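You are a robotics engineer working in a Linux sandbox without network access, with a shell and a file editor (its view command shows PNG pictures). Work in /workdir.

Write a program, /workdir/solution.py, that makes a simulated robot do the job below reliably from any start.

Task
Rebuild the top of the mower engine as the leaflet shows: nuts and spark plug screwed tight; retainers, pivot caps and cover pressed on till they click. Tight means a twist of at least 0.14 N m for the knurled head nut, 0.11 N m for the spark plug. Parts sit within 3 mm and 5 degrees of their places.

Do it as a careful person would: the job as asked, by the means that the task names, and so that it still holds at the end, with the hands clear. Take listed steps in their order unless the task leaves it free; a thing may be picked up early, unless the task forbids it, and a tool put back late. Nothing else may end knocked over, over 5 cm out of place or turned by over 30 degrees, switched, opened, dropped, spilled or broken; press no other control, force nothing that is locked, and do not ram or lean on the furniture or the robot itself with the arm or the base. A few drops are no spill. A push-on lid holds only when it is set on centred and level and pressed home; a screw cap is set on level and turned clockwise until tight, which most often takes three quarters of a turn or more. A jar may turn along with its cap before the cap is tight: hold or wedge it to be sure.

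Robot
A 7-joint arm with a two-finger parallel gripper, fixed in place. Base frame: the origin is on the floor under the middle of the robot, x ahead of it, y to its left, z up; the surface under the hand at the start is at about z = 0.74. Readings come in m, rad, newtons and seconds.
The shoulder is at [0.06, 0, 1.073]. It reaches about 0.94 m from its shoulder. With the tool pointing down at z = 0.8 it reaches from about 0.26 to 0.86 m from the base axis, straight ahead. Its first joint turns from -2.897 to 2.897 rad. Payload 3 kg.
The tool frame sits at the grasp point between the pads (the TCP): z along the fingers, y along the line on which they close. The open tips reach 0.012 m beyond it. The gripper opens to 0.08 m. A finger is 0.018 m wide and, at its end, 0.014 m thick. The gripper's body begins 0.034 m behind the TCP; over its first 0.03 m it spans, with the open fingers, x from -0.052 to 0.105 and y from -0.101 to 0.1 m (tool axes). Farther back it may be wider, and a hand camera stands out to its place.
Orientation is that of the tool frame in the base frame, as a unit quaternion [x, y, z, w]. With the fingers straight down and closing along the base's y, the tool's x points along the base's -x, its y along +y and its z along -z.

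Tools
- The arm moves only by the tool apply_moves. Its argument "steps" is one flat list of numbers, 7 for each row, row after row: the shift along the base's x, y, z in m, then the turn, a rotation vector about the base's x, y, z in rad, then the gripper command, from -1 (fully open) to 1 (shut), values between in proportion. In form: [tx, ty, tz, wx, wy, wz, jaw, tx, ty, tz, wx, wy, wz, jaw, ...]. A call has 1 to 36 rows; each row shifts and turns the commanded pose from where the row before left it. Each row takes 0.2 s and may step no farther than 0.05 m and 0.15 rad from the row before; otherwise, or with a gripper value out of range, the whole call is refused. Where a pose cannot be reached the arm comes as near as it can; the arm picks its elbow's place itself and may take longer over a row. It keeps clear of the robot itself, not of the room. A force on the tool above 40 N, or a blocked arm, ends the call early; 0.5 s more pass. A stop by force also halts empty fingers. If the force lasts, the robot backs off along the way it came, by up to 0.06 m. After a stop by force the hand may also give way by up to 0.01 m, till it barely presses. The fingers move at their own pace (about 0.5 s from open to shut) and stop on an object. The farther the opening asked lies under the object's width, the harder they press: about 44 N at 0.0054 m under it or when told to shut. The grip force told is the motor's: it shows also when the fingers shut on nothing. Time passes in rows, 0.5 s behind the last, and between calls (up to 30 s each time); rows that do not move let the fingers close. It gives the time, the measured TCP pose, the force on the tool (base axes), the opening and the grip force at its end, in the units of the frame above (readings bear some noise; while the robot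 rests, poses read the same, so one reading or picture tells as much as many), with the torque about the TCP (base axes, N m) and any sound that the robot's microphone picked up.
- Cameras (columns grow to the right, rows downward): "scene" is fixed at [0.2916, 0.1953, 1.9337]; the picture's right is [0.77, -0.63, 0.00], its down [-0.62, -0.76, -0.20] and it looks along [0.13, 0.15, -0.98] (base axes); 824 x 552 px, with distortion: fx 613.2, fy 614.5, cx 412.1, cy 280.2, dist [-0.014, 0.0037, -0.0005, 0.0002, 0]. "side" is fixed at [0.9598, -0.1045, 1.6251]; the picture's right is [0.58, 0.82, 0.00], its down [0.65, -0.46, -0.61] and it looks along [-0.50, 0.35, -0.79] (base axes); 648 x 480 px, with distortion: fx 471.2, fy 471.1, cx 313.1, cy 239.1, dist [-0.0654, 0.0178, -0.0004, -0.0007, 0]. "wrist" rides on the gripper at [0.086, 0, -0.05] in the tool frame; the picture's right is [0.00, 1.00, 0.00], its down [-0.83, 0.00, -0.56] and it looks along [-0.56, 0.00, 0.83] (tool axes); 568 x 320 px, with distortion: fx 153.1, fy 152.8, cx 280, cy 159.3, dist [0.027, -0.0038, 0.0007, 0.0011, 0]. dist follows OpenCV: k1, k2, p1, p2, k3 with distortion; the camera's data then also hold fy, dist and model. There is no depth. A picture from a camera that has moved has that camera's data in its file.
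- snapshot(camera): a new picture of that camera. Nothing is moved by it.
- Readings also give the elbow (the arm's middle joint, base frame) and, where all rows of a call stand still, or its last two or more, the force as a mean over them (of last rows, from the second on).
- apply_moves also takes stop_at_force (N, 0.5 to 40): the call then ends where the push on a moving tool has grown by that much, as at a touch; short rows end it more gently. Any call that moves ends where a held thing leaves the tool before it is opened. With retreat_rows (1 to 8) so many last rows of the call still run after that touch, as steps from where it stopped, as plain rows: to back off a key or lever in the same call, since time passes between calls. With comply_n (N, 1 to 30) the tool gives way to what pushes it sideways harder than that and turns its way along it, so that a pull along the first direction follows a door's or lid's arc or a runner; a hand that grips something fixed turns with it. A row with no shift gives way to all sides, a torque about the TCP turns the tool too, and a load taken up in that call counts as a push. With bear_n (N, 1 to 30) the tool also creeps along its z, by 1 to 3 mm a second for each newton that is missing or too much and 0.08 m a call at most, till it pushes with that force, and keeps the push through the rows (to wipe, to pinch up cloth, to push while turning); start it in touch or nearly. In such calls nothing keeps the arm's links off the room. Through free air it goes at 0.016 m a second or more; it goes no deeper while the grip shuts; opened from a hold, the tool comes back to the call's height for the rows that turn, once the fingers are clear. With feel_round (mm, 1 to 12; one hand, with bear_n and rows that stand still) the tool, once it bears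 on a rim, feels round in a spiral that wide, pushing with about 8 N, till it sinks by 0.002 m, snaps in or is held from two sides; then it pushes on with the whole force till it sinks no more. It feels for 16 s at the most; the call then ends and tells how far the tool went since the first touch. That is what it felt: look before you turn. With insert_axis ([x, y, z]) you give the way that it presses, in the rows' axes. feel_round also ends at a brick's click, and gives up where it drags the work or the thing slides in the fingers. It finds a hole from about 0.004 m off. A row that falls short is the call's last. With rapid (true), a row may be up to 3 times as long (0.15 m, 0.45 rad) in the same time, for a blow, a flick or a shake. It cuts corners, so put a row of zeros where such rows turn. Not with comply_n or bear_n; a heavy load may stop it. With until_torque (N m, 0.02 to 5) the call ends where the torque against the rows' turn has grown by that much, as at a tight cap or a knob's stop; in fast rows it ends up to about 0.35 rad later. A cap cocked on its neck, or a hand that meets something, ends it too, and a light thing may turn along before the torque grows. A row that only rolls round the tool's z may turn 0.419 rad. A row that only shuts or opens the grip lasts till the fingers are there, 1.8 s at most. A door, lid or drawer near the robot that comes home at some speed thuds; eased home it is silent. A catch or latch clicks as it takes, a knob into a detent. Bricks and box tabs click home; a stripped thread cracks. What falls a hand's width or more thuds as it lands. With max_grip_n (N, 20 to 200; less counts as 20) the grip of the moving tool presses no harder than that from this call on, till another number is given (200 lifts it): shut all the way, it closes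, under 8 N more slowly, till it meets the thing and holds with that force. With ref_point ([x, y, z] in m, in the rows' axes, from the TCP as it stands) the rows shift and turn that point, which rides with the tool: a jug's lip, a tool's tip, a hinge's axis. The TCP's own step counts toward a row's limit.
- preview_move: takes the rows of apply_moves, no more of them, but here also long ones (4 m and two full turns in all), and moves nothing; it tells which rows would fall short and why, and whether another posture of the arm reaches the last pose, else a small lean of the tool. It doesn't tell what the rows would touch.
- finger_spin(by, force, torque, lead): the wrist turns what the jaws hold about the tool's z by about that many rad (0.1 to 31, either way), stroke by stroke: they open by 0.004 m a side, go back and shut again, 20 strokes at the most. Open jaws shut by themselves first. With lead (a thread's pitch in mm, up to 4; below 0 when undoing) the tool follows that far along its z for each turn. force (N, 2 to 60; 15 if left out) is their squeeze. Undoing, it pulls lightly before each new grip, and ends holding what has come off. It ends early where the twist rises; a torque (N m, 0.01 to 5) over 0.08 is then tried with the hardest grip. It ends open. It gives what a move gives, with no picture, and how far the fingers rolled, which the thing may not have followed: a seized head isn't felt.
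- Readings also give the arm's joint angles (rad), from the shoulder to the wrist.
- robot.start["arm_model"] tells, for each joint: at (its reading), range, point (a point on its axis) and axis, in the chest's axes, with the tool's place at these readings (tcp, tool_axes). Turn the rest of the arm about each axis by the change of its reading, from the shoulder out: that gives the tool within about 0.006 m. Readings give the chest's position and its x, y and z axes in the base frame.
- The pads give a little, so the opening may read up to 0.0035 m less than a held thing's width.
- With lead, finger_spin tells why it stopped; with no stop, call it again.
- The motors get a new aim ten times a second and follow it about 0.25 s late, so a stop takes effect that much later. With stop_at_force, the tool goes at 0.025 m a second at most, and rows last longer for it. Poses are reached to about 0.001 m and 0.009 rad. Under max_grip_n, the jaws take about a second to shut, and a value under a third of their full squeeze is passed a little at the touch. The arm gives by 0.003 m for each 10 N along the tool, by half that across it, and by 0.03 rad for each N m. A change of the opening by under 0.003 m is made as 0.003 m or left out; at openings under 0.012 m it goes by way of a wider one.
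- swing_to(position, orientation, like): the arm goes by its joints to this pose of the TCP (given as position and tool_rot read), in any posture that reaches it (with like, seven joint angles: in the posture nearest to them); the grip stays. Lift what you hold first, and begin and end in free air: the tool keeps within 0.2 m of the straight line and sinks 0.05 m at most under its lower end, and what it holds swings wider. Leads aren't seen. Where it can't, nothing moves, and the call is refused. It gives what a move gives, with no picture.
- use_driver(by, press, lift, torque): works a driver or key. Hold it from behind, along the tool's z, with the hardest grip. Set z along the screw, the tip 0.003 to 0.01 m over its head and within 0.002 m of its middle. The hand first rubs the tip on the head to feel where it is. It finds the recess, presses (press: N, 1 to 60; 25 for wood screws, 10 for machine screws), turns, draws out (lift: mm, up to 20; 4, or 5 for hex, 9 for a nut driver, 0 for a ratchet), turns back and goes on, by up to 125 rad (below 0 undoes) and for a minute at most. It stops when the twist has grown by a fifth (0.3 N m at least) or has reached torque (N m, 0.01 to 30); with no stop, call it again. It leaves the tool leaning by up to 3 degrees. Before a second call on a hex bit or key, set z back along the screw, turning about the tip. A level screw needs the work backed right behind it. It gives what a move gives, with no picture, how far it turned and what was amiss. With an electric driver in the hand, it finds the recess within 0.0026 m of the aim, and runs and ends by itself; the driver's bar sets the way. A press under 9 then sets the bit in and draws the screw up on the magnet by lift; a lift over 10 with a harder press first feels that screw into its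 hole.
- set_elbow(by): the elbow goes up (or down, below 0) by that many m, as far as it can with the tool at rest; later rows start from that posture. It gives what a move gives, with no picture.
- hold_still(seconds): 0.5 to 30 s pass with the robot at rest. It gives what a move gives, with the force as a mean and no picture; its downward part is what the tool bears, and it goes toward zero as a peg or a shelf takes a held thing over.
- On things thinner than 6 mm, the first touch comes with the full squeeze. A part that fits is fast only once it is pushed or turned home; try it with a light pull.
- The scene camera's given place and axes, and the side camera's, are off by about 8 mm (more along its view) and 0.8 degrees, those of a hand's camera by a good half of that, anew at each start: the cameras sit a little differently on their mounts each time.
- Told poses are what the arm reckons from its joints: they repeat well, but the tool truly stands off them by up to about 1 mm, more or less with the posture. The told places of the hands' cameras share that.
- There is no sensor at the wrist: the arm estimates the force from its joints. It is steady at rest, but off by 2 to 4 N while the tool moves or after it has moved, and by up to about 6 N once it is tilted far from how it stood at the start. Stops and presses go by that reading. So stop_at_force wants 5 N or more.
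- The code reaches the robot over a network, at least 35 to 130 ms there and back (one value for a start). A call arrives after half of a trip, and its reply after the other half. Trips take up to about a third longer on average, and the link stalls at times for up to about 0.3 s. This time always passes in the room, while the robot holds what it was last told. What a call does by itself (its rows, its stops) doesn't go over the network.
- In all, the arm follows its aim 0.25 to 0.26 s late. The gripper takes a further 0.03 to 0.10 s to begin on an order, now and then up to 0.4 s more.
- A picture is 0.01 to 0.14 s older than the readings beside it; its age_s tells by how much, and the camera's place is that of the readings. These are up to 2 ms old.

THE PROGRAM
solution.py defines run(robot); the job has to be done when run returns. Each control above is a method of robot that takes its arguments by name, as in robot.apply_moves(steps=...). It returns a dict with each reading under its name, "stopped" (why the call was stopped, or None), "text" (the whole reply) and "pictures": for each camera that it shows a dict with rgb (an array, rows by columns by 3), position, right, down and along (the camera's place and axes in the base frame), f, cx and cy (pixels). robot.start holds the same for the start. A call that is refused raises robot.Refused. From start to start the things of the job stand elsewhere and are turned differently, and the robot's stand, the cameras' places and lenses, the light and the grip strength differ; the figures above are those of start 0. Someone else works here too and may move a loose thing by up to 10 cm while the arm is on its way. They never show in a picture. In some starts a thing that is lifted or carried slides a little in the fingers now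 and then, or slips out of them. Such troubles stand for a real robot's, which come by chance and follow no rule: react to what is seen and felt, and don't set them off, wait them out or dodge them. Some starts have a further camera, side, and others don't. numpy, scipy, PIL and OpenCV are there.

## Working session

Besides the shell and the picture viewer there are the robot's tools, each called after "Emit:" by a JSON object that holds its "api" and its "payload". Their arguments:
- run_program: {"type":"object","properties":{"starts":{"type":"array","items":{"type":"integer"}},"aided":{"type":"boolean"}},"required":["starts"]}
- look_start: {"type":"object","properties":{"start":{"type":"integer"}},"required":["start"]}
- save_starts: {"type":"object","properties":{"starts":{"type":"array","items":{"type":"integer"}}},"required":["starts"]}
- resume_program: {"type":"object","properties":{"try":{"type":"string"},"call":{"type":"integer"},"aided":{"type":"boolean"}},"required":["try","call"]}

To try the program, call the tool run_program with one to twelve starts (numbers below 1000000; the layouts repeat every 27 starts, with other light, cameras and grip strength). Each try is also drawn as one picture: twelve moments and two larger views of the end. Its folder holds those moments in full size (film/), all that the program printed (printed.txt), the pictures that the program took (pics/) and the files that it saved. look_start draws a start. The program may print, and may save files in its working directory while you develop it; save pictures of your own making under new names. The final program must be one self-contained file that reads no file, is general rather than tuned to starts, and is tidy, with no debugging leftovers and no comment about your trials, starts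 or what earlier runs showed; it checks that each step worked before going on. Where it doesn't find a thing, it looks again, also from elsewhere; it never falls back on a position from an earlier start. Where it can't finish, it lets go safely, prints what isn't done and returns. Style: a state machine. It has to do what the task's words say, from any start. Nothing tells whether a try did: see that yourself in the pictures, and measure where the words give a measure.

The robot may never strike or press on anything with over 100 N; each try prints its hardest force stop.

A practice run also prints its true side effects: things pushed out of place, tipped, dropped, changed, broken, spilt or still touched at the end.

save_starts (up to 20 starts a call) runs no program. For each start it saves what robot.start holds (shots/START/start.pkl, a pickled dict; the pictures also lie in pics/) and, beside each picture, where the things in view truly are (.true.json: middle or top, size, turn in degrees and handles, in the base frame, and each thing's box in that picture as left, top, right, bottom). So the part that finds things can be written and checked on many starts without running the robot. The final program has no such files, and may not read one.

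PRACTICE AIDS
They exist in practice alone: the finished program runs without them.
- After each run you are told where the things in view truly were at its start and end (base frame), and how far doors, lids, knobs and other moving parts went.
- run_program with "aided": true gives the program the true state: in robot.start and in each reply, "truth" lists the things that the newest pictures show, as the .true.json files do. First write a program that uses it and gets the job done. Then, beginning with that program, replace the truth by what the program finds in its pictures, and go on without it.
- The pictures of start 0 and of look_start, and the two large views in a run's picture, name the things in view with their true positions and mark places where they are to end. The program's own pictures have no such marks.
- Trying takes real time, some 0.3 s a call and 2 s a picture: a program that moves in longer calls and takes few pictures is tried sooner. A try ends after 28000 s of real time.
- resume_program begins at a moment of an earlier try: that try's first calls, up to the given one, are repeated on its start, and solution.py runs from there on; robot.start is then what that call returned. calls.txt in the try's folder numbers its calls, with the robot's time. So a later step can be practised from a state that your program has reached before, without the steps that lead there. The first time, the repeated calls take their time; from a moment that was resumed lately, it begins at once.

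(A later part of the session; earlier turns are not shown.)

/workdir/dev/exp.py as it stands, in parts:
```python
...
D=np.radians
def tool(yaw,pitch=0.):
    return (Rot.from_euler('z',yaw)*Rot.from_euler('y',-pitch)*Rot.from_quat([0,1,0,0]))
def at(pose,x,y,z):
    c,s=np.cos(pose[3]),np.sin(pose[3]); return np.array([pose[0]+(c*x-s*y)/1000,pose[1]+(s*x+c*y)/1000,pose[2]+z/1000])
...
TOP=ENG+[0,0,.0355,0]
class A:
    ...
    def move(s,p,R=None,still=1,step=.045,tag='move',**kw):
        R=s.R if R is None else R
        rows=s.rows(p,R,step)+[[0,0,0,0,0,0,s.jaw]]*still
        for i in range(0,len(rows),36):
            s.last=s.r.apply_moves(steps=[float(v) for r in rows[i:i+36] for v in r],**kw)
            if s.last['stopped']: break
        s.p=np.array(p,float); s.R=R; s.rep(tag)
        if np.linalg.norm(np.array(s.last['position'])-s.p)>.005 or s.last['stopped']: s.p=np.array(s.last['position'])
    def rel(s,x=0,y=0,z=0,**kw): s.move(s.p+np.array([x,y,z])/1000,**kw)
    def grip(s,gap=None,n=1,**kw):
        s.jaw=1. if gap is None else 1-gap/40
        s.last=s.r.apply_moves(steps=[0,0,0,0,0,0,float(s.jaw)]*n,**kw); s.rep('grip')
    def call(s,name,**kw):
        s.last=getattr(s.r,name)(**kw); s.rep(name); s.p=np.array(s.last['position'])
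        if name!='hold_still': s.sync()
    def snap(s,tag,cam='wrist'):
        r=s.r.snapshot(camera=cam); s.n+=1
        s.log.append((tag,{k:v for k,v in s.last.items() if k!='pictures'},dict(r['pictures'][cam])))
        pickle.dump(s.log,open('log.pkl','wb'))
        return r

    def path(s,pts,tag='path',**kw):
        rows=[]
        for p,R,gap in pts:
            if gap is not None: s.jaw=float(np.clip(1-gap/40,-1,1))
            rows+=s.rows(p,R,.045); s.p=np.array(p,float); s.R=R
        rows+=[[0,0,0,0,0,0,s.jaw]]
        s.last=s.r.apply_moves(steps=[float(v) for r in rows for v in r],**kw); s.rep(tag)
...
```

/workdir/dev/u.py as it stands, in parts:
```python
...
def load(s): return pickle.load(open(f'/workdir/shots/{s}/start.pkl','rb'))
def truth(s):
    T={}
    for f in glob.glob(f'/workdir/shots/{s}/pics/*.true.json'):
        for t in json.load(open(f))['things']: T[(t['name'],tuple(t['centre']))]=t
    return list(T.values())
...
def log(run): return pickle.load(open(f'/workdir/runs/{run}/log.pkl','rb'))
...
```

```bash
cd /workdir; ls; ls dev runs; cat dev/exp.py; cat solution.py
```

```text
dev
pics
runs
shots
solution.py
start0
tmp
dev:
__pycache__
base0.py
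exp.py
fit.py
show.py
u.py

runs:
002_start1
004_start3
005_start10
006_start3
007_start3
008_start3
009_start3
010_start3
011_start3
012_start3
013_start3
014_start3
015_start3
016_start3
017_start3
018_start3
019_start3
020_start3
021_start3
022_start3
023_start3
024_start3
025_start3
import sys; sys.path.insert(0,'/workdir/dev')
import numpy as np, pickle, time, os
from scipy.spatial.transform import Rotation as Rot
D=np.radians
def tool(yaw,pitch=0.):
    return (Rot.from_euler('z',yaw)*Rot.from_euler('y',-pitch)*Rot.from_quat([0,1,0,0]))
def at(pose,x,y,z):
    c,s=np.cos(pose[3]),np.sin(pose[3]); return np.array([pose[0]+(c*x-s*y)/1000,pose[1]+(s*x+c*y)/1000,pose[2]+z/1000])
ENG=np.array([.4492,.4506,.8997,D(-44.8)]); HEAD=np.array([.1774,.5332,.774,D(110.4)]); GAS=np.array([.317,.6233,.755,D(-37.6)]); COV=np.array([.07646,.6501,.74,D(-38.39)])
TOP=ENG+[0,0,.0355,0]
class A:
    def __init__(s,robot,jaw=None):
        s.r=robot; s.last=robot.start; s.log=[]; s.n=0
        s.jaw=(1-s.last['finger_gap']/.04 if s.last['grip_force']<3 else 1) if jaw is None else jaw
        s.jaw=float(np.clip(s.jaw,-1,1))
        s.sync()
    def sync(s): s.p=np.array(s.last['position']); s.R=Rot.from_quat(s.last['tool_rot'])
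    def rep(s,tag,full=False):
        L=s.last; s.n+=1
        e=np.array(L['position'])-s.p; er=(Rot.from_quat(L['tool_rot'])*s.R.inv()).as_rotvec()
        print(s.n,tag,L['position'],np.round(e*1000,1),np.round(er*1000).astype(int),'F',L['ft_force'],'T',L['wrist_torque'],'gap',L['finger_gap'],L['grip_force'],'t',L['time'],(L['stopped'] or '').replace('the force on the tool','F').replace('the commanded pose','aim')[:110],{k:v for k,v in L.items() if not k.startswith('stopped') and k not in ('stopped','text','time','position','tool_rot','ft_force','wrist_torque','finger_gap','grip_force','joint angles','elbow','chest position','chest axes','truth','pictures','mean force','stops so far',"joints allow a turn about the tool's z of")} or '')
        extra=[l for l in L['text'].split('\n') if not l.startswith('stopped in row') and l.split(':')[0] not in ('time','position','tool_rot','ft_force','wrist_torque','finger_gap','grip_force','joint angles','elbow','chest position','chest axes','mean force','stops so far',"joints allow a turn about the tool's z of")]
        if extra and (full or len(extra)>0): print('     ',' | '.join(extra)[:600])
    def rows(s,p,R,step,turn=.14):
        d=np.array(p)-s.p; w=(R*s.R.inv()).as_rotvec()
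        n=int(max(1,np.ceil(np.linalg.norm(d)/step),np.ceil(np.linalg.norm(w)/turn)))
        return [list(np.r_[d/n,w/n,s.jaw])]*n
    def move(s,p,R=None,still=1,step=.045,tag='move',**kw):
        R=s.R if R is None else R
        rows=s.rows(p,R,step)+[[0,0,0,0,0,0,s.jaw]]*still
        for i in range(0,len(rows),36):
            s.last=s.r.apply_moves(steps=[float(v) for r in rows[i:i+36] for v in r],**kw)
            if s.last['stopped']: break
        s.p=np.array(p,float); s.R=R; s.rep(tag)
        if np.linalg.norm(np.array(s.last['position'])-s.p)>.005 or s.last['stopped']: s.p=np.array(s.last['position'])
    def rel(s,x=0,y=0,z=0,**kw): s.move(s.p+np.array([x,y,z])/1000,**kw)
    def grip(s,gap=None,n=1,**kw):
        s.jaw=1. if gap is None else 1-gap/40
        s.last=s.r.apply_moves(steps=[0,0,0,0,0,0,float(s.jaw)]*n,**kw); s.rep('grip')
    def call(s,name,**kw):
        s.last=getattr(s.r,name)(**kw); s.rep(name); s.p=np.array(s.last['position'])
        if name!='hold_still': s.sync()
    def snap(s,tag,cam='wrist'):
        r=s.r.snapshot(camera=cam); s.n+=1
        s.log.append((tag,{k:v for k,v in s.last.items() if k!='pictures'},dict(r['pictures'][cam])))
        pickle.dump(s.log,open('log.pkl','wb'))
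        return r

    def path(s,pts,tag='path',**kw):
        rows=[]
        for p,R,gap in pts:
            if gap is not None: s.jaw=float(np.clip(1-gap/40,-1,1))
            rows+=s.rows(p,R,.045); s.p=np.array(p,float); s.R=R
        rows+=[[0,0,0,0,0,0,s.jaw]]
        s.last=s.r.apply_moves(steps=[float(v) for r in rows for v in r],**kw); s.rep(tag)
    def fix(s):
        s.p=np.array(s.last['position']); s.R=Rot.from_quat(s.last['tool_rot'])
    def raw(s,rows,tag='raw',**kw):
        s.last=s.r.apply_moves(steps=[float(v) for r in rows for v in r],**kw)
        for r in rows: s.p=s.p+r[:3]; s.R=Rot.from_rotvec(r[3:6])*s.R; s.jaw=r[6]
        if tag: s.rep(tag)
    def stroke(s,ang,open_gap,dz=0):
        n=int(np.ceil(ang/.41)); j=1-open_gap/40
        t0=s.last['wrist_torque'][2]
        s.raw([[0,0,0,0,0,0,j]],None); t1=s.last['wrist_torque'][2]
        s.raw([[0,0,0,0,0,ang/n,j]]*n+[[0,0,dz,0,0,0,j],[0,0,0,0,0,0,1]]+[[0,0,0,0,0,-ang/n,1]]*n,None)
        print('[%.2f %.2f z%.1f F%.1f g%.1f]'%(t0,t0-t1,(s.last['position'][2]-TOP[2])*1000,s.last['ft_force'][2],s.last['finger_gap']*1000),s.last['stopped'] or '',end=' ')
import sys; sys.path.insert(0,'/workdir/dev')
from exp import *
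def run(robot):
    a=A(robot); a.rel(z=80)
    R=tool(D(170)); H=TOP+[.0006,0,0,0]
    a.call('swing_to',position=[float(v) for v in at(H,0,-34,130)],orientation=[float(v) for v in R.as_quat()],like=[.8,.1,0,2,0,1,-2.1]); print(a.last['joint angles'])
    a.jaw=1-24/40; a.move(at(H,0,-34,80),R); a.fix()
    a.move(at(H,0,-34,25+12),R,step=.01,stop_at_force=8); a.snap('on')
    a.grip(max_grip_n=200)
    a.raw([[0,0,0,0,0,-.3,1]]*12)
    for k in range(7): a.stroke(3.6,20,0)
    print(); a.grip(30); a.move(at(H,0,-34,14+12),step=.003,stop_at_force=6); a.snap('hex')
    a.raw([[0,0,0,0,0,.3,a.jaw]]*6); a.grip()
    for k in range(14):
        a.move(a.p,Rot.from_euler('z',-.1)*a.R,still=1,tag='turn')
```

```bash
cd /workdir; cat dev/u.py dev/fit.py dev/show.py; tail -20 runs/025_start3/calls.txt
```

```text
import pickle,cv2,numpy as np,json,glob
def load(s): return pickle.load(open(f'/workdir/shots/{s}/start.pkl','rb'))
def truth(s):
    T={}
    for f in glob.glob(f'/workdir/shots/{s}/pics/*.true.json'):
        for t in json.load(open(f))['things']: T[(t['name'],tuple(t['centre']))]=t
    return list(T.values())
def proj(p,X):
    X=np.asarray(X,float); d=X-np.array(p['position'])
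    z=d@np.array(p['along']); x=d@np.array(p['right'])/z; y=d@np.array(p['down'])/z
    k1,k2,p1,p2,k3=p['dist']; r=x*x+y*y; g=1+k1*r+k2*r*r+k3*r**3
    u=x*g+2*p1*x*y+p2*(r+2*x*x); v=y*g+p1*(r+2*y*y)+2*p2*x*y
    return np.stack([u*p['f']+p['cx'],v*p['fy']+p['cy']],-1)
def ortho(p,c,half,res,z,interp=cv2.INTER_CUBIC):
    n=int(round(2*half/res)); a=(np.arange(n)-(n-1)/2)*res
    X=np.stack(np.broadcast_arrays(c[0]-a[:,None],c[1]-a[None,:],z),-1)
    uv=proj(p,X).astype(np.float32)
    return cv2.remap(p['rgb'],uv[...,0],uv[...,1],interp)
from scipy.spatial.transform import Rotation as Rot
def log(run): return pickle.load(open(f'/workdir/runs/{run}/log.pkl','rb'))
def axes(p):
    M=np.stack([p['right'],p['down'],p['along']],1); U,_,V=np.linalg.svd(M); return U@V
def corrected(p,h):
    M=axes(p); q=dict(p); q['position']=np.array(p['position'])+M@h[:3]; M=M@Rot.from_rotvec(h[3:6]).as_matrix()
    q['right'],q['down'],q['along']=M.T; return q
def undist(p,uv):
    K=np.array([[p['f'],0,p['cx']],[0,p['fy'],p['cy']],[0,0,1]])
    return cv2.undistortPointsIter(np.asarray(uv,float).reshape(-1,1,2),K,np.array(p['dist'],float),None,None,(3,30,1e-9)).reshape(-1,2)
def hit(p,uv,z):
    d=np.c_[undist(p,uv),np.ones(len(np.reshape(uv,(-1,2))))]@axes(p).T
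    return p['position']+d*((z-p['position'][2])/d[:,2])[:,None]
def patch(p,c,yaw,half,res,z,interp=cv2.INTER_CUBIC):
    n=int(round(2*half/res)); a=(np.arange(n)-(n-1)/2)*res
    u,v=np.meshgrid(a,-a); C,S=np.cos(yaw),np.sin(yaw)
    X=np.stack(np.broadcast_arrays(c[0]+C*u-S*v,c[1]+S*u+C*v,z),-1)
    uv=proj(p,X).astype(np.float32)
    return cv2.remap(p['rgb'],uv[...,0],uv[...,1],interp)
def grid(ims,cols,name='/workdir/tmp/a.png'):
    ims=list(ims)
    while len(ims)%cols: ims.append(ims[0]*0)
    cv2.imwrite(name,np.vstack([np.hstack(ims[i:i+cols]) for i in range(0,len(ims),cols)])[:,:,::-1])
from u import *
from scipy.optimize import least_squares
def circle(cx,cy,z,r,n,sign,a0=0,a1=2*np.pi):
    a=a0+(np.arange(n)+.5)/n*(a1-a0); N=np.stack([np.cos(a),np.sin(a),0*a],1)
    return np.c_[np.array([cx,cy,z])+r*N,N,np.cross([0,0,1],N),np.full(n,sign)]
def line(a,b,N,n,sign):
    a=np.array(a,float);b=np.array(b,float); t=(np.arange(n)+.5)/n
    return np.c_[a+t[:,None]*(b-a),np.tile(N,(n,1)),np.tile((b-a)/np.linalg.norm(b-a),(n,1)),np.full(n,sign)]
def rect(x0,x1,y0,y1,z,c,n,sign):
    return np.vstack([line((x0+c,y0,z),(x1-c,y0,z),(0,-1,0),n,sign),line((x0+c,y1,z),(x1-c,y1,z),(0,1,0),n,sign),line((x0,y0+c,z),(x0,y1-c,z),(-1,0,0),n,sign),line((x1,y0+c,z),(x1,y1-c,z),(1,0,0),n,sign)])
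def side(cx,cy,r,z0,z1,eye,n,sign,r1=None):
    r1=r if r1 is None else r1
    d=eye[:2]-[cx,cy]; L=np.hypot(*d); a=np.arctan2(d[1],d[0]); out=[]
    for s in (-1,1):
        b=a+s*np.arccos(min(r/L,.99)); N=np.array([np.cos(b),np.sin(b),0])
        out.append(line(np.array([cx,cy,z0])+r*N,np.array([cx,cy,z1])+r1*N,N,n,sign))
    return np.vstack(out)
def world(C,pose):
    R=Rot.from_euler('z',pose[3]).as_matrix()
    return C[:,:3]@R.T+pose[:3],C[:,3:6]@R.T,C[:,6:9]@R.T
def local(X,pose): return (X-pose[:3])@Rot.from_euler('z',pose[3]).as_matrix()
def search(p,X,N,T,sign,reach):
    uv=proj(p,X); t=proj(p,X+T*1e-4)-uv; n=np.stack([-t[:,1],t[:,0]],1); n/=np.linalg.norm(n,axis=1)[:,None]+1e-12
    n*=np.sign(((proj(p,X+N*1e-4)-uv)*n).sum(1))[:,None]
    s=np.arange(-reach-1.5,reach+1.51,.25)
    q=(uv[:,None]+s[None,:,None]*n[:,None]).astype(np.float32)
    pr=cv2.remap(p['rgb'].astype(np.float32),q[...,0],q[...,1],cv2.INTER_CUBIC)
    from scipy.ndimage import gaussian_filter1d
    g=gaussian_filter1d(pr,1.6,axis=1,order=1)*4
    sc=np.where(sign[:,None]==0,np.linalg.norm(g,axis=2)/1.73,g.mean(2)*sign[:,None])[:,5:-5]; s=s[5:-5]
    k=sc.argmax(1); ok=(k>0)&(k<len(s)-1); k=k.clip(1,len(s)-2); i=np.arange(len(k))
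    a,b,c=sc[i,k-1],sc[i,k],sc[i,k+1]; d=s[k]+.25*(.5*(a-c)/np.minimum(a-2*b+c,-1e-6)).clip(-1,1)
    ok&=(b>3)&(uv[:,0]>4)&(uv[:,0]<p['rgb'].shape[1]-5)&(uv[:,1]>4)&(uv[:,1]<p['rgb'].shape[0]-5)&((X-p['position'])@p['along']>.02)
    return uv+n*d[:,None],n,ok*np.minimum(b/12,1)
def fit(views,model,P,free,h=None,hfree=False,nuis=(.0003,.0005),reaches=(5,3,2,1.5,1.5),verbose=True):
    P=dict(P); h=np.zeros(6) if h is None else np.array(h,float); nv=len(views); D=np.zeros((nv,6))
    def unpack(x):
        Q=dict(P); Q.update(zip(free,x[:len(free)])); return Q,x[len(free):len(free)+6],x[len(free)+6:].reshape(nv,6)
    def geo(Q,p):
        pose=np.array([Q['x'],Q['y'],Q['z'],Q['yaw']]); C=model(Q,local(p['position'],pose)); return (*world(C,pose),C[:,9])
    x=np.r_[[P[k] for k in free],h,D.ravel()]; h0=h.copy()
    for reach in reaches:
        Q,h,D=unpack(x); obs=[]
        for v,d in zip(views,D):
            p=corrected(v,h+d); obs.append(search(p,*geo(Q,p),reach))
        def rv(x,i):
            Q,h,D=unpack(x); p=corrected(views[i],h+D[i]); e,n,w=obs[i]
            return ((proj(p,geo(Q,p)[0])-e)*n).sum(1)
        for it in range(4):
            H=np.zeros((len(x),)*2); g=np.zeros(len(x)); rs=[]
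            for i in range(nv):
                r=rv(x,i); rs.append(r); idx=list(range(len(free)+6)); J=[]
                for j in idx:
                    y=x.copy(); y[j]+=1e-6; J.append((rv(y,i)-r)/1e-6)
                J=np.array(J+J[-6:]).T; idx+=list(range(len(free)+6+6*i,len(free)+12+6*i))
                w=obs[i][2]/(1+(r/(.15*reach))**2)**2/.3**2
                H[np.ix_(idx,idx)]+=J.T@(J*w[:,None]); g[idx]+=J.T@(w*r)
            sig=np.r_[np.full(len(free),.05),np.full(6,.01 if hfree else 1e-8),np.tile(np.repeat(nuis,3),nv)]
            x0=np.r_[x[:len(free)],h0,np.zeros(6*nv)]
            H+=np.diag(1/sig**2); x=x-np.linalg.solve(H,g+(x-x0)/sig**2)
    Q,h,D=unpack(x); sd=np.sqrt(np.diag(np.linalg.inv(H)))
    if verbose:
        print({k:(round(Q[k]*1000,2),round(s*1000,2)) if k!='yaw' else round(np.degrees(Q[k]),2) for k,s in zip(free,sd)}.__repr__().replace('np.float64',''))
        print('h',(h*1000).round(2),(sd[len(free):len(free)+6]*1000).round(2))
        print('med res',[round(float(np.median(abs(r[o[2]>0]))),2) for r,o in zip(rs,obs)])
    return Q,h,D
def overlay(views,model,Q,h,D,half=.07,size=460,c=(0,0,0)):
    ims=[]; pose=np.array([Q['x'],Q['y'],Q['z'],Q['yaw']])
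    for v,d in zip(views,D):
        p=corrected(v,h+d); cw=world(np.r_[c,np.zeros(6)][None],pose)[0][0]
        eye=cw-p['position']; dist=np.linalg.norm(eye); az=eye/dist; ax=np.cross(az,[0,0,1.]); ax/=np.linalg.norm(ax); ay=np.cross(az,ax)
        a=(np.arange(size)-(size-1)/2)*2*half/size; u,w=np.meshgrid(a,a)
        uv=proj(p,cw+u[...,None]*ax+w[...,None]*ay).astype(np.float32)
        im=cv2.remap(p['rgb'],uv[...,0],uv[...,1],cv2.INTER_CUBIC)
        if model:
            X=world(model(Q,local(p['position'],pose)),pose)[0]-p['position']
            for q in np.stack([X@ax,X@ay],1)/(X@az)[:,None]*dist*size/2/half+(size-1)/2: cv2.circle(im,tuple(int(t*16) for t in q),12,(255,0,0),-1,cv2.LINE_AA,4)
        ims.append(im)
    return ims
import sys,pickle,cv2,numpy as np,glob
sys.path.insert(0,'/workdir/dev')
from u import *
# usage: show.py run|last tags|indices scale cols [half]; fixed cameras are cropped round the TCP
run=sorted(glob.glob('/workdir/runs/*'))[-1].split('/')[-1] if sys.argv[1]=='last' else sys.argv[1]
L=log(run)
sel=sys.argv[2].split(','); sc=float(sys.argv[3]) if len(sys.argv)>3 else 1.7; cols=int(sys.argv[4]) if len(sys.argv)>4 else 2
half=float(sys.argv[5]) if len(sys.argv)>5 else 80
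ims=[]
for i,(tag,r,p) in enumerate(L):
    if tag in sel or str(i) in sel or sel==['all']:
        im=p['rgb']
        if im.shape[1]!=568:
            c=proj(p,np.array(r['position'])); im=cv2.getRectSubPix(im,(int(half*2*568/320),int(half*2)),(float(c[0]),float(c[1])))
        elif len(sys.argv)>6:
            z=float(sys.argv[6]); im=cv2.getRectSubPix(im,(int(568/z),int(320/z)),(284,min(200,320-160/z)))
        im=cv2.resize(im,(int(568*sc),int(320*sc)),interpolation=cv2.INTER_CUBIC)
        cv2.putText(im,f'{i} {tag}',(5,20),0,.7,(255,255,0),2); ims.append(im)
grid(ims,cols)
317 682.5 s apply_moves
318 683.6 s apply_moves
319 685.2 s apply_moves
320 685.2 s snapshot
321 687.0 s apply_moves
322 688.0 s apply_moves
323 688.9 s apply_moves
324 689.9 s apply_moves
325 690.9 s apply_moves
326 691.8 s apply_moves
327 692.8 s apply_moves
328 693.7 s apply_moves
329 694.7 s apply_moves
330 695.7 s apply_moves
331 696.6 s apply_moves
332 697.6 s apply_moves
333 698.5 s apply_moves
334 699.5 s apply_moves
335 700.5 s apply_moves
336 701.4 s apply_moves
```

View /workdir/start0/pics/000_scene.png

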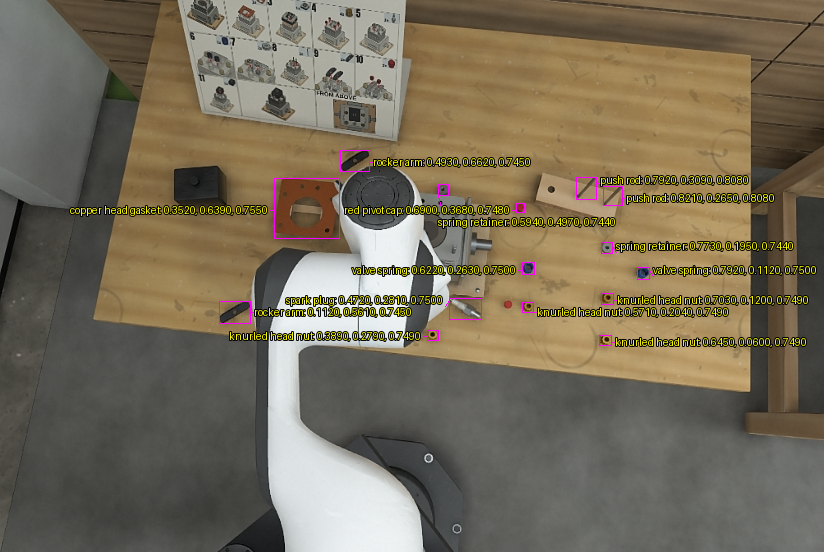

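```bash
cd /workdir; python -c "
import sys; sys.path.insert(0,'dev')
from u import *
for t in truth(3): print(t)
s=load(3); print(s.keys()); print(s['arm_model']); print({k:v for k,v in s['pictures']['wrist'].items() if k!='rgb'})
"; ls shots/3/pics tmp pics | head -60
```

```text
{'name': 'copper head gasket', 'centre': [0.325, 0.631, 0.755], 'size': [0.12, 0.118, 0.002], 'yaw': -38.0, 'tilt': 0, 'foot_top_z': [0.754, 0.755], 'box': [276, 223, 360, 306]}
{'name': 'cylinder head', 'centre': [0.169, 0.53, 0.78], 'size': [0.132, 0.118, 0.08], 'yaw': 110.0, 'tilt': 0, 'foot_top_z': [0.74, 0.82], 'box': [287, 330, 365, 405]}
{'name': 'push rod', 'centre': [0.677, 0.316, 0.808], 'size': [0.006, 0.006, 0.126], 'yaw': -46.0, 'tilt': 2, 'foot_top_z': [0.745, 0.871], 'box': [558, 154, 577, 175]}
{'name': 'valve spring', 'centre': [0.6, 0.103, 0.75], 'size': [0.021, 0.021, 0.02], 'yaw': 57.0, 'tilt': 0, 'foot_top_z': [0.74, 0.76], 'box': [639, 259, 653, 270]}
{'name': 'rocker arm', 'centre': [0.244, 0.834, 0.745], 'size': [0.016, 0.066, 0.01], 'yaw': 172.0, 'tilt': 0, 'foot_top_z': [0.74, 0.75], 'box': [185, 241, 217, 267]}
{'name': 'push rod', 'centre': [0.712, 0.277, 0.808], 'size': [0.006, 0.006, 0.126], 'yaw': -46.0, 'tilt': 2, 'foot_top_z': [0.745, 0.871], 'box': [586, 147, 606, 167]}
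{'name': 'valve spring', 'centre': [0.673, 0.481, 0.75], 'size': [0.021, 0.021, 0.02], 'yaw': -108.0, 'tilt': 0, 'foot_top_z': [0.74, 0.76], 'box': [473, 132, 484, 144]}
{'name': 'rocker arm', 'centre': [0.407, 0.706, 0.745], 'size': [0.016, 0.066, 0.01], 'yaw': 1.0, 'tilt': 0, 'foot_top_z': [0.74, 0.75], 'box': [288, 197, 322, 218]}
{'name': 'knurled head nut', 'centre': [0.539, 0.266, 0.749], 'size': [0.02, 0.02, 0.018], 'yaw': -26.0, 'tilt': 0, 'foot_top_z': [0.74, 0.758], 'box': [544, 248, 556, 260]}
{'name': 'knurled head nut', 'centre': [0.514, 0.223, 0.749], 'size': [0.02, 0.02, 0.018], 'yaw': 132.0, 'tilt': 0, 'foot_top_z': [0.74, 0.758], 'box': [560, 271, 572, 283]}
{'name': 'knurled head nut', 'centre': [0.703, -0.018, 0.749], 'size': [0.02, 0.02, 0.018], 'yaw': 86.0, 'tilt': 0, 'foot_top_z': [0.74, 0.758], 'box': [722, 240, 736, 251]}
{'name': 'knurled head nut', 'centre': [0.553, 0.21, 0.749], 'size': [0.02, 0.02, 0.018], 'yaw': 41.0, 'tilt': 0, 'foot_top_z': [0.74, 0.758], 'box': [575, 255, 587, 267]}
{'name': 'spark plug', 'centre': [0.45, 0.205, 0.75], 'size': [0.023, 0.02, 0.07], 'yaw': -124.0, 'tilt': 90, 'foot_top_z': [0.74, 0.76], 'box': [542, 299, 578, 322]}
{'name': 'spring retainer', 'centre': [0.557, 0.576, 0.744], 'size': [0.021, 0.021, 0.008], 'yaw': 118.0, 'tilt': 0, 'foot_top_z': [0.74, 0.748], 'box': [399, 164, 410, 175]}
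{'name': 'spring retainer', 'centre': [0.755, 0.442, 0.744], 'size': [0.021, 0.021, 0.008], 'yaw': 97.0, 'tilt': 0, 'foot_top_z': [0.74, 0.748], 'box': [511, 105, 522, 117]}
{'name': 'red pivot cap', 'centre': [0.589, 0.148, 0.748], 'size': [0.015, 0.015, 0.016], 'yaw': 51.0, 'tilt': 0, 'foot_top_z': [0.74, 0.755], 'box': [616, 255, 626, 263]}
dict_keys(['stopped', 'text', 'time', 'position', 'tool_rot', 'ft_force', 'wrist_torque', 'finger_gap', 'grip_force', 'joint angles', 'elbow', 'chest position', 'chest axes', 'pictures', 'arm_model'])
{'at': [1.14598, -0.40038, 0.32899, 2.16718, 0.12933, 1.35839, 1.42227], 'range': [[-2.86234, 2.86234], [-1.72788, 1.72788], [-2.86234, 2.86234], [0.10472, 3.03687], [-2.86234, 2.86234], [-0.57596, 3.12414], [-3.64774, 2.07694]], 'point': [[0.06, 0.0, 0.0], [0.06, 0.0, 0.0], [0.0093, -0.1122, 0.291], [0.0146, -0.0357, 0.3214], [0.0618, 0.3542, 0.32], [0.0618, 0.3542, 0.32], [0.0747, 0.4411, 0.2128]], 'axis': [[0.0, 0.0, 1.0], [-0.9111, 0.4121, 0.0], [-0.1606, -0.3551, 0.9209], [-0.9849, 0.1188, -0.1259], [0.1437, 0.9666, -0.2121], [-0.9891, 0.1471, 0.0001], [-0.0003, -0.0013, -1.0]], 'slides': [False, False, False, False, False, False, False], 'tcp': [0.0747, 0.441, 0.1128], 'tool_axes': [[-1.0, -0.0009, 0.0003], [-0.0009, 1.0, -0.0013], [-0.0003, -0.0013, -1.0]]}
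{'position': array([-0.0123,  0.4409,  1.2359]), 'right': array([-2.4e-03,  1.0e+00, -6.0e-04]), 'down': array([0.8265, 0.0022, 0.5629]), 'along': array([ 0.5629,  0.0009, -0.8265]), 'f': 153.1, 'cx': 280.0, 'cy': 159.3, 'fy': 152.8, 'dist': array([ 0.027 , -0.0038,  0.0007,  0.0011,  0.    ]), 'model': 'radial', 'age_s': 0.046}
pics:

shots/3/pics:
000_scene.json
000_scene.png
000_scene.true.json
000_side.json
000_side.png
000_side.true.json
000_wrist.json
000_wrist.png
000_wrist.true.json

tmp:
a.png
b.png
block.pkl
c.png
head.pkl
leaf.png
m.py
mont0.png
mont1.png
mont2.png
```

View /workdir/tmp/leaf.png

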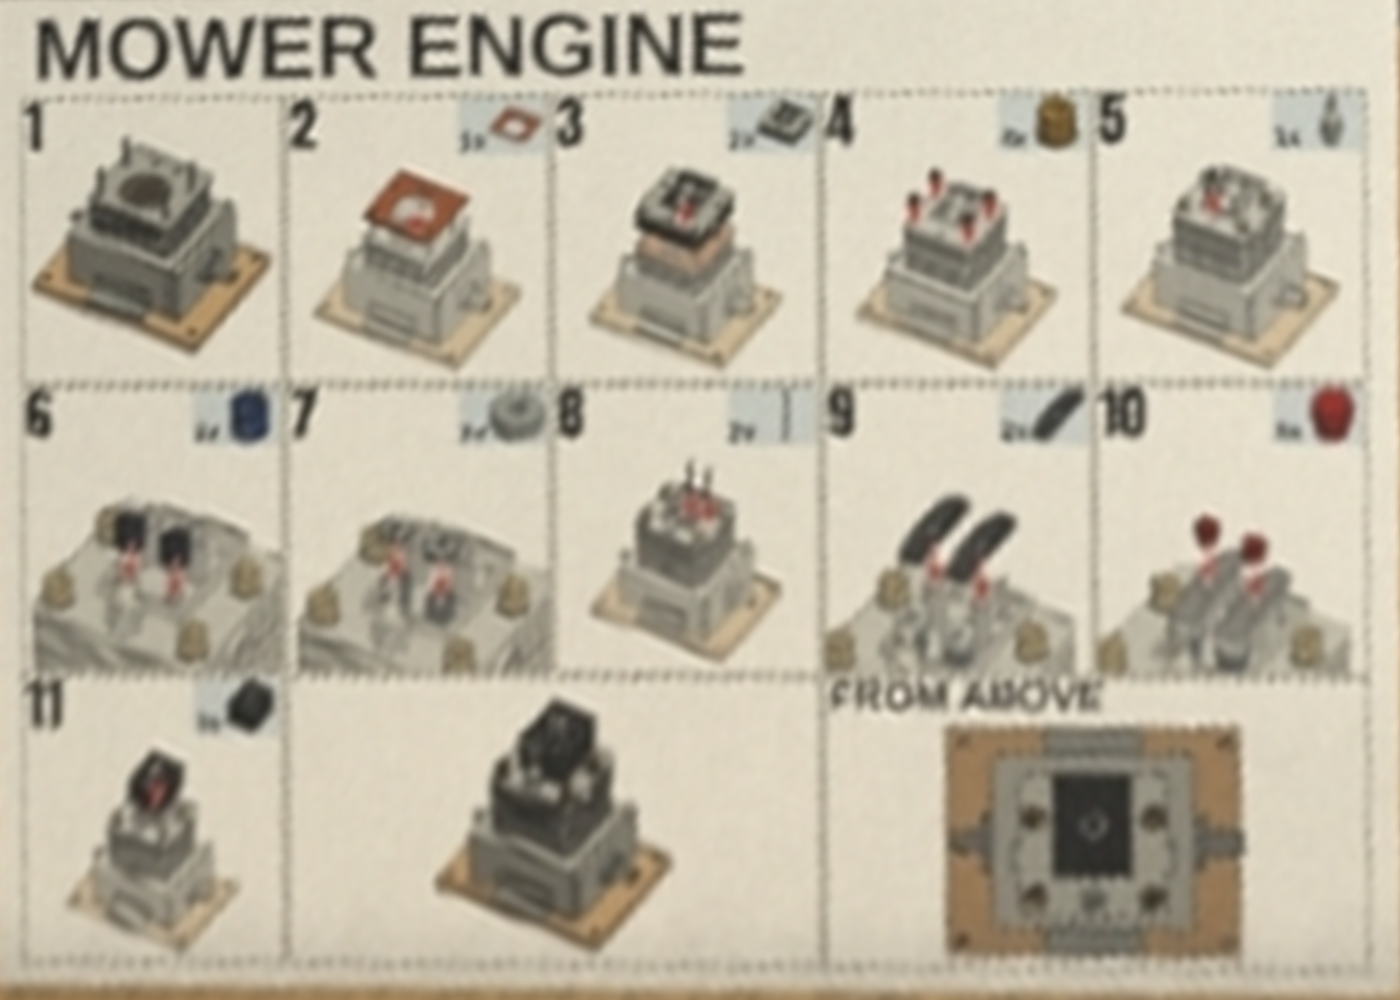

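```bash
cd /workdir; cat tmp/m.py | head -60; ls runs/025_start3 runs/025_start3/film; python -c "
import sys; sys.path.insert(0,'dev')
from u import *
for r in ['005_start10','006_start3']:
    print(r,[(i,t) for i,(t,_,_) in enumerate(log(r))])
"
```

```text
import sys; sys.path.insert(0,'/workdir/dev')
from fit import *
L=log('008_start3'); h=np.array([0.9,-2.85,1.15,4,-9.4,2])/1000
L6=log('006_start3')
ims=[]
for p in (L[0][2],L[1][2],L[2][2],L6[25][2],L6[26][2],L6[27][2]):
    p=corrected(p,h)
    im=patch(p,(.317,.6233),np.radians(-37.6),.1,.0005,.754).copy()
    for k in range(-4,5):
        c=int(200+k*40); im[c,::6]=(0,0,255); im[::6,c]=(0,0,255)
    ims.append(im)
grid(ims,3)
runs/025_start3:
calls.txt
film
film.png
log.pkl
pics
printed.txt
solution.py

runs/025_start3/film:
00_612s.png
01_612s.png
02_645s.png
03_645s.png
04_645s.png
05_645s.png
06_682s.png
07_682s.png
08_682s.png
09_682s.png
10_701s.png
11_701s.png
005_start10 [(0, 'first'), (1, 'leaf'), (2, 'leaf'), (3, 'leaf'), (4, 'leaf'), (5, 'leaf'), (6, 'leaf'), (7, 'leaf'), (8, 'leaf'), (9, 'leaf'), (10, 'block'), (11, 'block'), (12, 'block'), (13, 'block'), (14, 'block'), (15, 'block'), (16, 'gasket'), (17, 'gasket'), (18, 'head'), (19, 'head'), (20, 'head'), (21, 'cover'), (22, 'cover'), (23, 'rocker'), (24, 'rocker'), (25, 'spring'), (26, 'nut'), (27, 'ret'), (28, 'holder')]
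006_start3 [(0, 'block'), (1, 'block'), (2, 'block'), (3, 'block'), (4, 'block'), (5, 'block'), (6, 'block'), (7, 'block'), (8, 'block'), (9, 'block'), (10, 'block'), (11, 'block'), (12, 'block'), (13, 'block'), (14, 'head'), (15, 'head'), (16, 'head'), (17, 'head'), (18, 'head'), (19, 'head'), (20, 'head'), (21, 'head'), (22, 'head'), (23, 'head'), (24, 'head'), (25, 'gasket'), (26, 'gasket'), (27, 'gasket'), (28, 'cover'), (29, 'cover'), (30, 'cover'), (31, 'cover'), (32, 'cover'), (33, 'spring'), (34, 'spring'), (35, 'spring'), (36, 'plug'), (37, 'plug'), (38, 'plug'), (39, 'nut'), (40, 'nut'), (41, 'holder'), (42, 'holder'), (43, 'ret')]
```

```bash
cd /workdir; cat > solution.py <<'E'
import sys; sys.path.insert(0,'/workdir/dev')
from exp import *
def run(robot):
    a=A(robot); a.grip(30); a.rel(z=80)
    for yaw,like7 in ((45,0),(0,0),(90,0),(135,0)):
        R=tool(D(yaw)); c=at(TOP,0,15,0)
        p=c+np.array([0,0,.075])+R.apply([-.0,0,0])
        if yaw==45: a.call('swing_to',position=[float(v) for v in p],orientation=[float(v) for v in R.as_quat()],like=[.8,.1,0,2,0,1,0]); a.jaw=-1
        a.move(p,R,still=2); a.snap('head')
    R=tool(D(45)); a.move(p,R,still=2); a.snap('head')
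E
```

```text
(no output)
```

Emit:
{"api": "resume_program", "payload": {"try": "025_start3", "call": 336}}

```text
start 3: the program ran to its end; ended at 718 s after 13 calls; force stops 0; side effects: none; picture: runs/026_start3/film.png
truly, at the start (base frame, m): copper head gasket middle [0.325, 0.631, 0.755], turned -38.0 degrees; cylinder head middle [0.169, 0.53, 0.78], turned 110.0 degrees; push rod middle [0.677, 0.316, 0.808], turned -46.0 degrees; valve spring middle [0.6, 0.103, 0.75], turned 57.0 degrees; rocker arm middle [0.244, 0.834, 0.745], turned 172.0 degrees; push rod middle [0.712, 0.277, 0.808], turned -46.0 degrees; valve spring middle [0.673, 0.481, 0.75], turned -108.0 degrees; rocker arm middle [0.407, 0.706, 0.745], turned 1.0 degrees; knurled head nut middle [0.539, 0.266, 0.749], turned -26.0 degrees; knurled head nut middle [0.514, 0.223, 0.749], turned 132.0 degrees; knurled head nut middle [0.703, -0.018, 0.749], turned 86.0 degrees; knurled head nut middle [0.553, 0.21, 0.749], turned 41.0 degrees; spark plug middle [0.45, 0.205, 0.75], turned -124.0 degrees; spring retainer middle [0.557, 0.576, 0.744], turned 118.0 degrees; spring retainer middle [0.755, 0.442, 0.744], turned 97.0 degrees; red pivot cap middle [0.589, 0.148, 0.748], turned 51.0 degrees
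truly, at the end (base frame, m): copper head gasket middle [0.457, 0.458, 0.901], turned -45.0 degrees; cylinder head middle [0.458, 0.457, 0.942], turned -46.0 degrees; push rod middle [0.677, 0.316, 0.808], turned -46.0 degrees; valve spring middle [0.6, 0.103, 0.75], turned 57.0 degrees; rocker arm middle [0.244, 0.834, 0.745], turned 172.0 degrees; push rod middle [0.712, 0.277, 0.808], turned -46.0 degrees; valve spring middle [0.673, 0.481, 0.75], turned -108.0 degrees; rocker arm middle [0.407, 0.706, 0.745], turned 1.0 degrees; knurled head nut middle [0.393, 0.461, 0.944], turned 59.0 degrees; knurled head nut middle [0.508, 0.44, 0.944], turned 81.0 degrees; knurled head nut middle [0.703, -0.018, 0.749], turned 86.0 degrees; knurled head nut middle [0.461, 0.393, 0.944], turned 127.0 degrees; spark plug middle [0.426, 0.427, 0.958], turned 137.0 degrees; spring retainer middle [0.557, 0.576, 0.744], turned 118.0 degrees; spring retainer middle [0.755, 0.442, 0.744], turned 97.0 degrees; red pivot cap middle [0.589, 0.148, 0.748], turned 51.0 degrees
1 grip [0.4251, 0.4269, 0.9619] [-0.1  0.   0. ] [  0   0 -18] F [-0.2, 0.6, 2.1] T [-0.08, 0.08, 0.05] gap 0.0304 0.0 t 702.4  
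2 move [0.4253, 0.4261, 1.0417] [ 0.1 -0.8 -0.2] [  0   0 -18] F [-0.2, 1.8, 1.0] T [-0.19, 0.13, -0.09] gap 0.0304 0.1 t 703.5  
3 swing_to [0.4603, 0.4611, 1.0101] [ 35.1  34.2 -31.8] [  -5    4 1006] F [0.4, 0.5, 1.2] T [-0.08, 0.11, -0.01] gap 0.0304 0.2 t 705.6  
4 move [0.4596, 0.4614, 1.0102] [-0.2  0.2  0. ] [5 4 0] F [0.8, 0.7, 1.3] T [-0.08, 0.14, -0.03] gap 0.08 0.0 t 707.0  
6 move [0.4594, 0.4619, 1.0102] [-0.4  0.7  0. ] [-2 -6 -4] F [1.1, 0.6, 1.1] T [0.13, 0.3, -0.03] gap 0.08 0.0 t 709.2  
8 move [0.4596, 0.4614, 1.0102] [-0.2  0.2  0. ] [ 3  0 -6] F [0.5, 2.2, 1.0] T [-0.21, 0.1, 0.05] gap 0.08 0.0 t 712.7  
10 move [0.4597, 0.4614, 1.0102] [-0.1  0.2  0. ] [-2  1  0] F [-1.0, 1.6, 1.3] T [-0.13, -0.03, 0.03] gap 0.08 0.1 t 715.0  
12 move [0.459, 0.462, 1.0101] [-0.8  0.8 -0.1] [ 3 -3 -1] F [0.4, 1.4, 0.6] T [-0.25, 0.1, 0.02] gap 0.08 0.0 t 718.4
```

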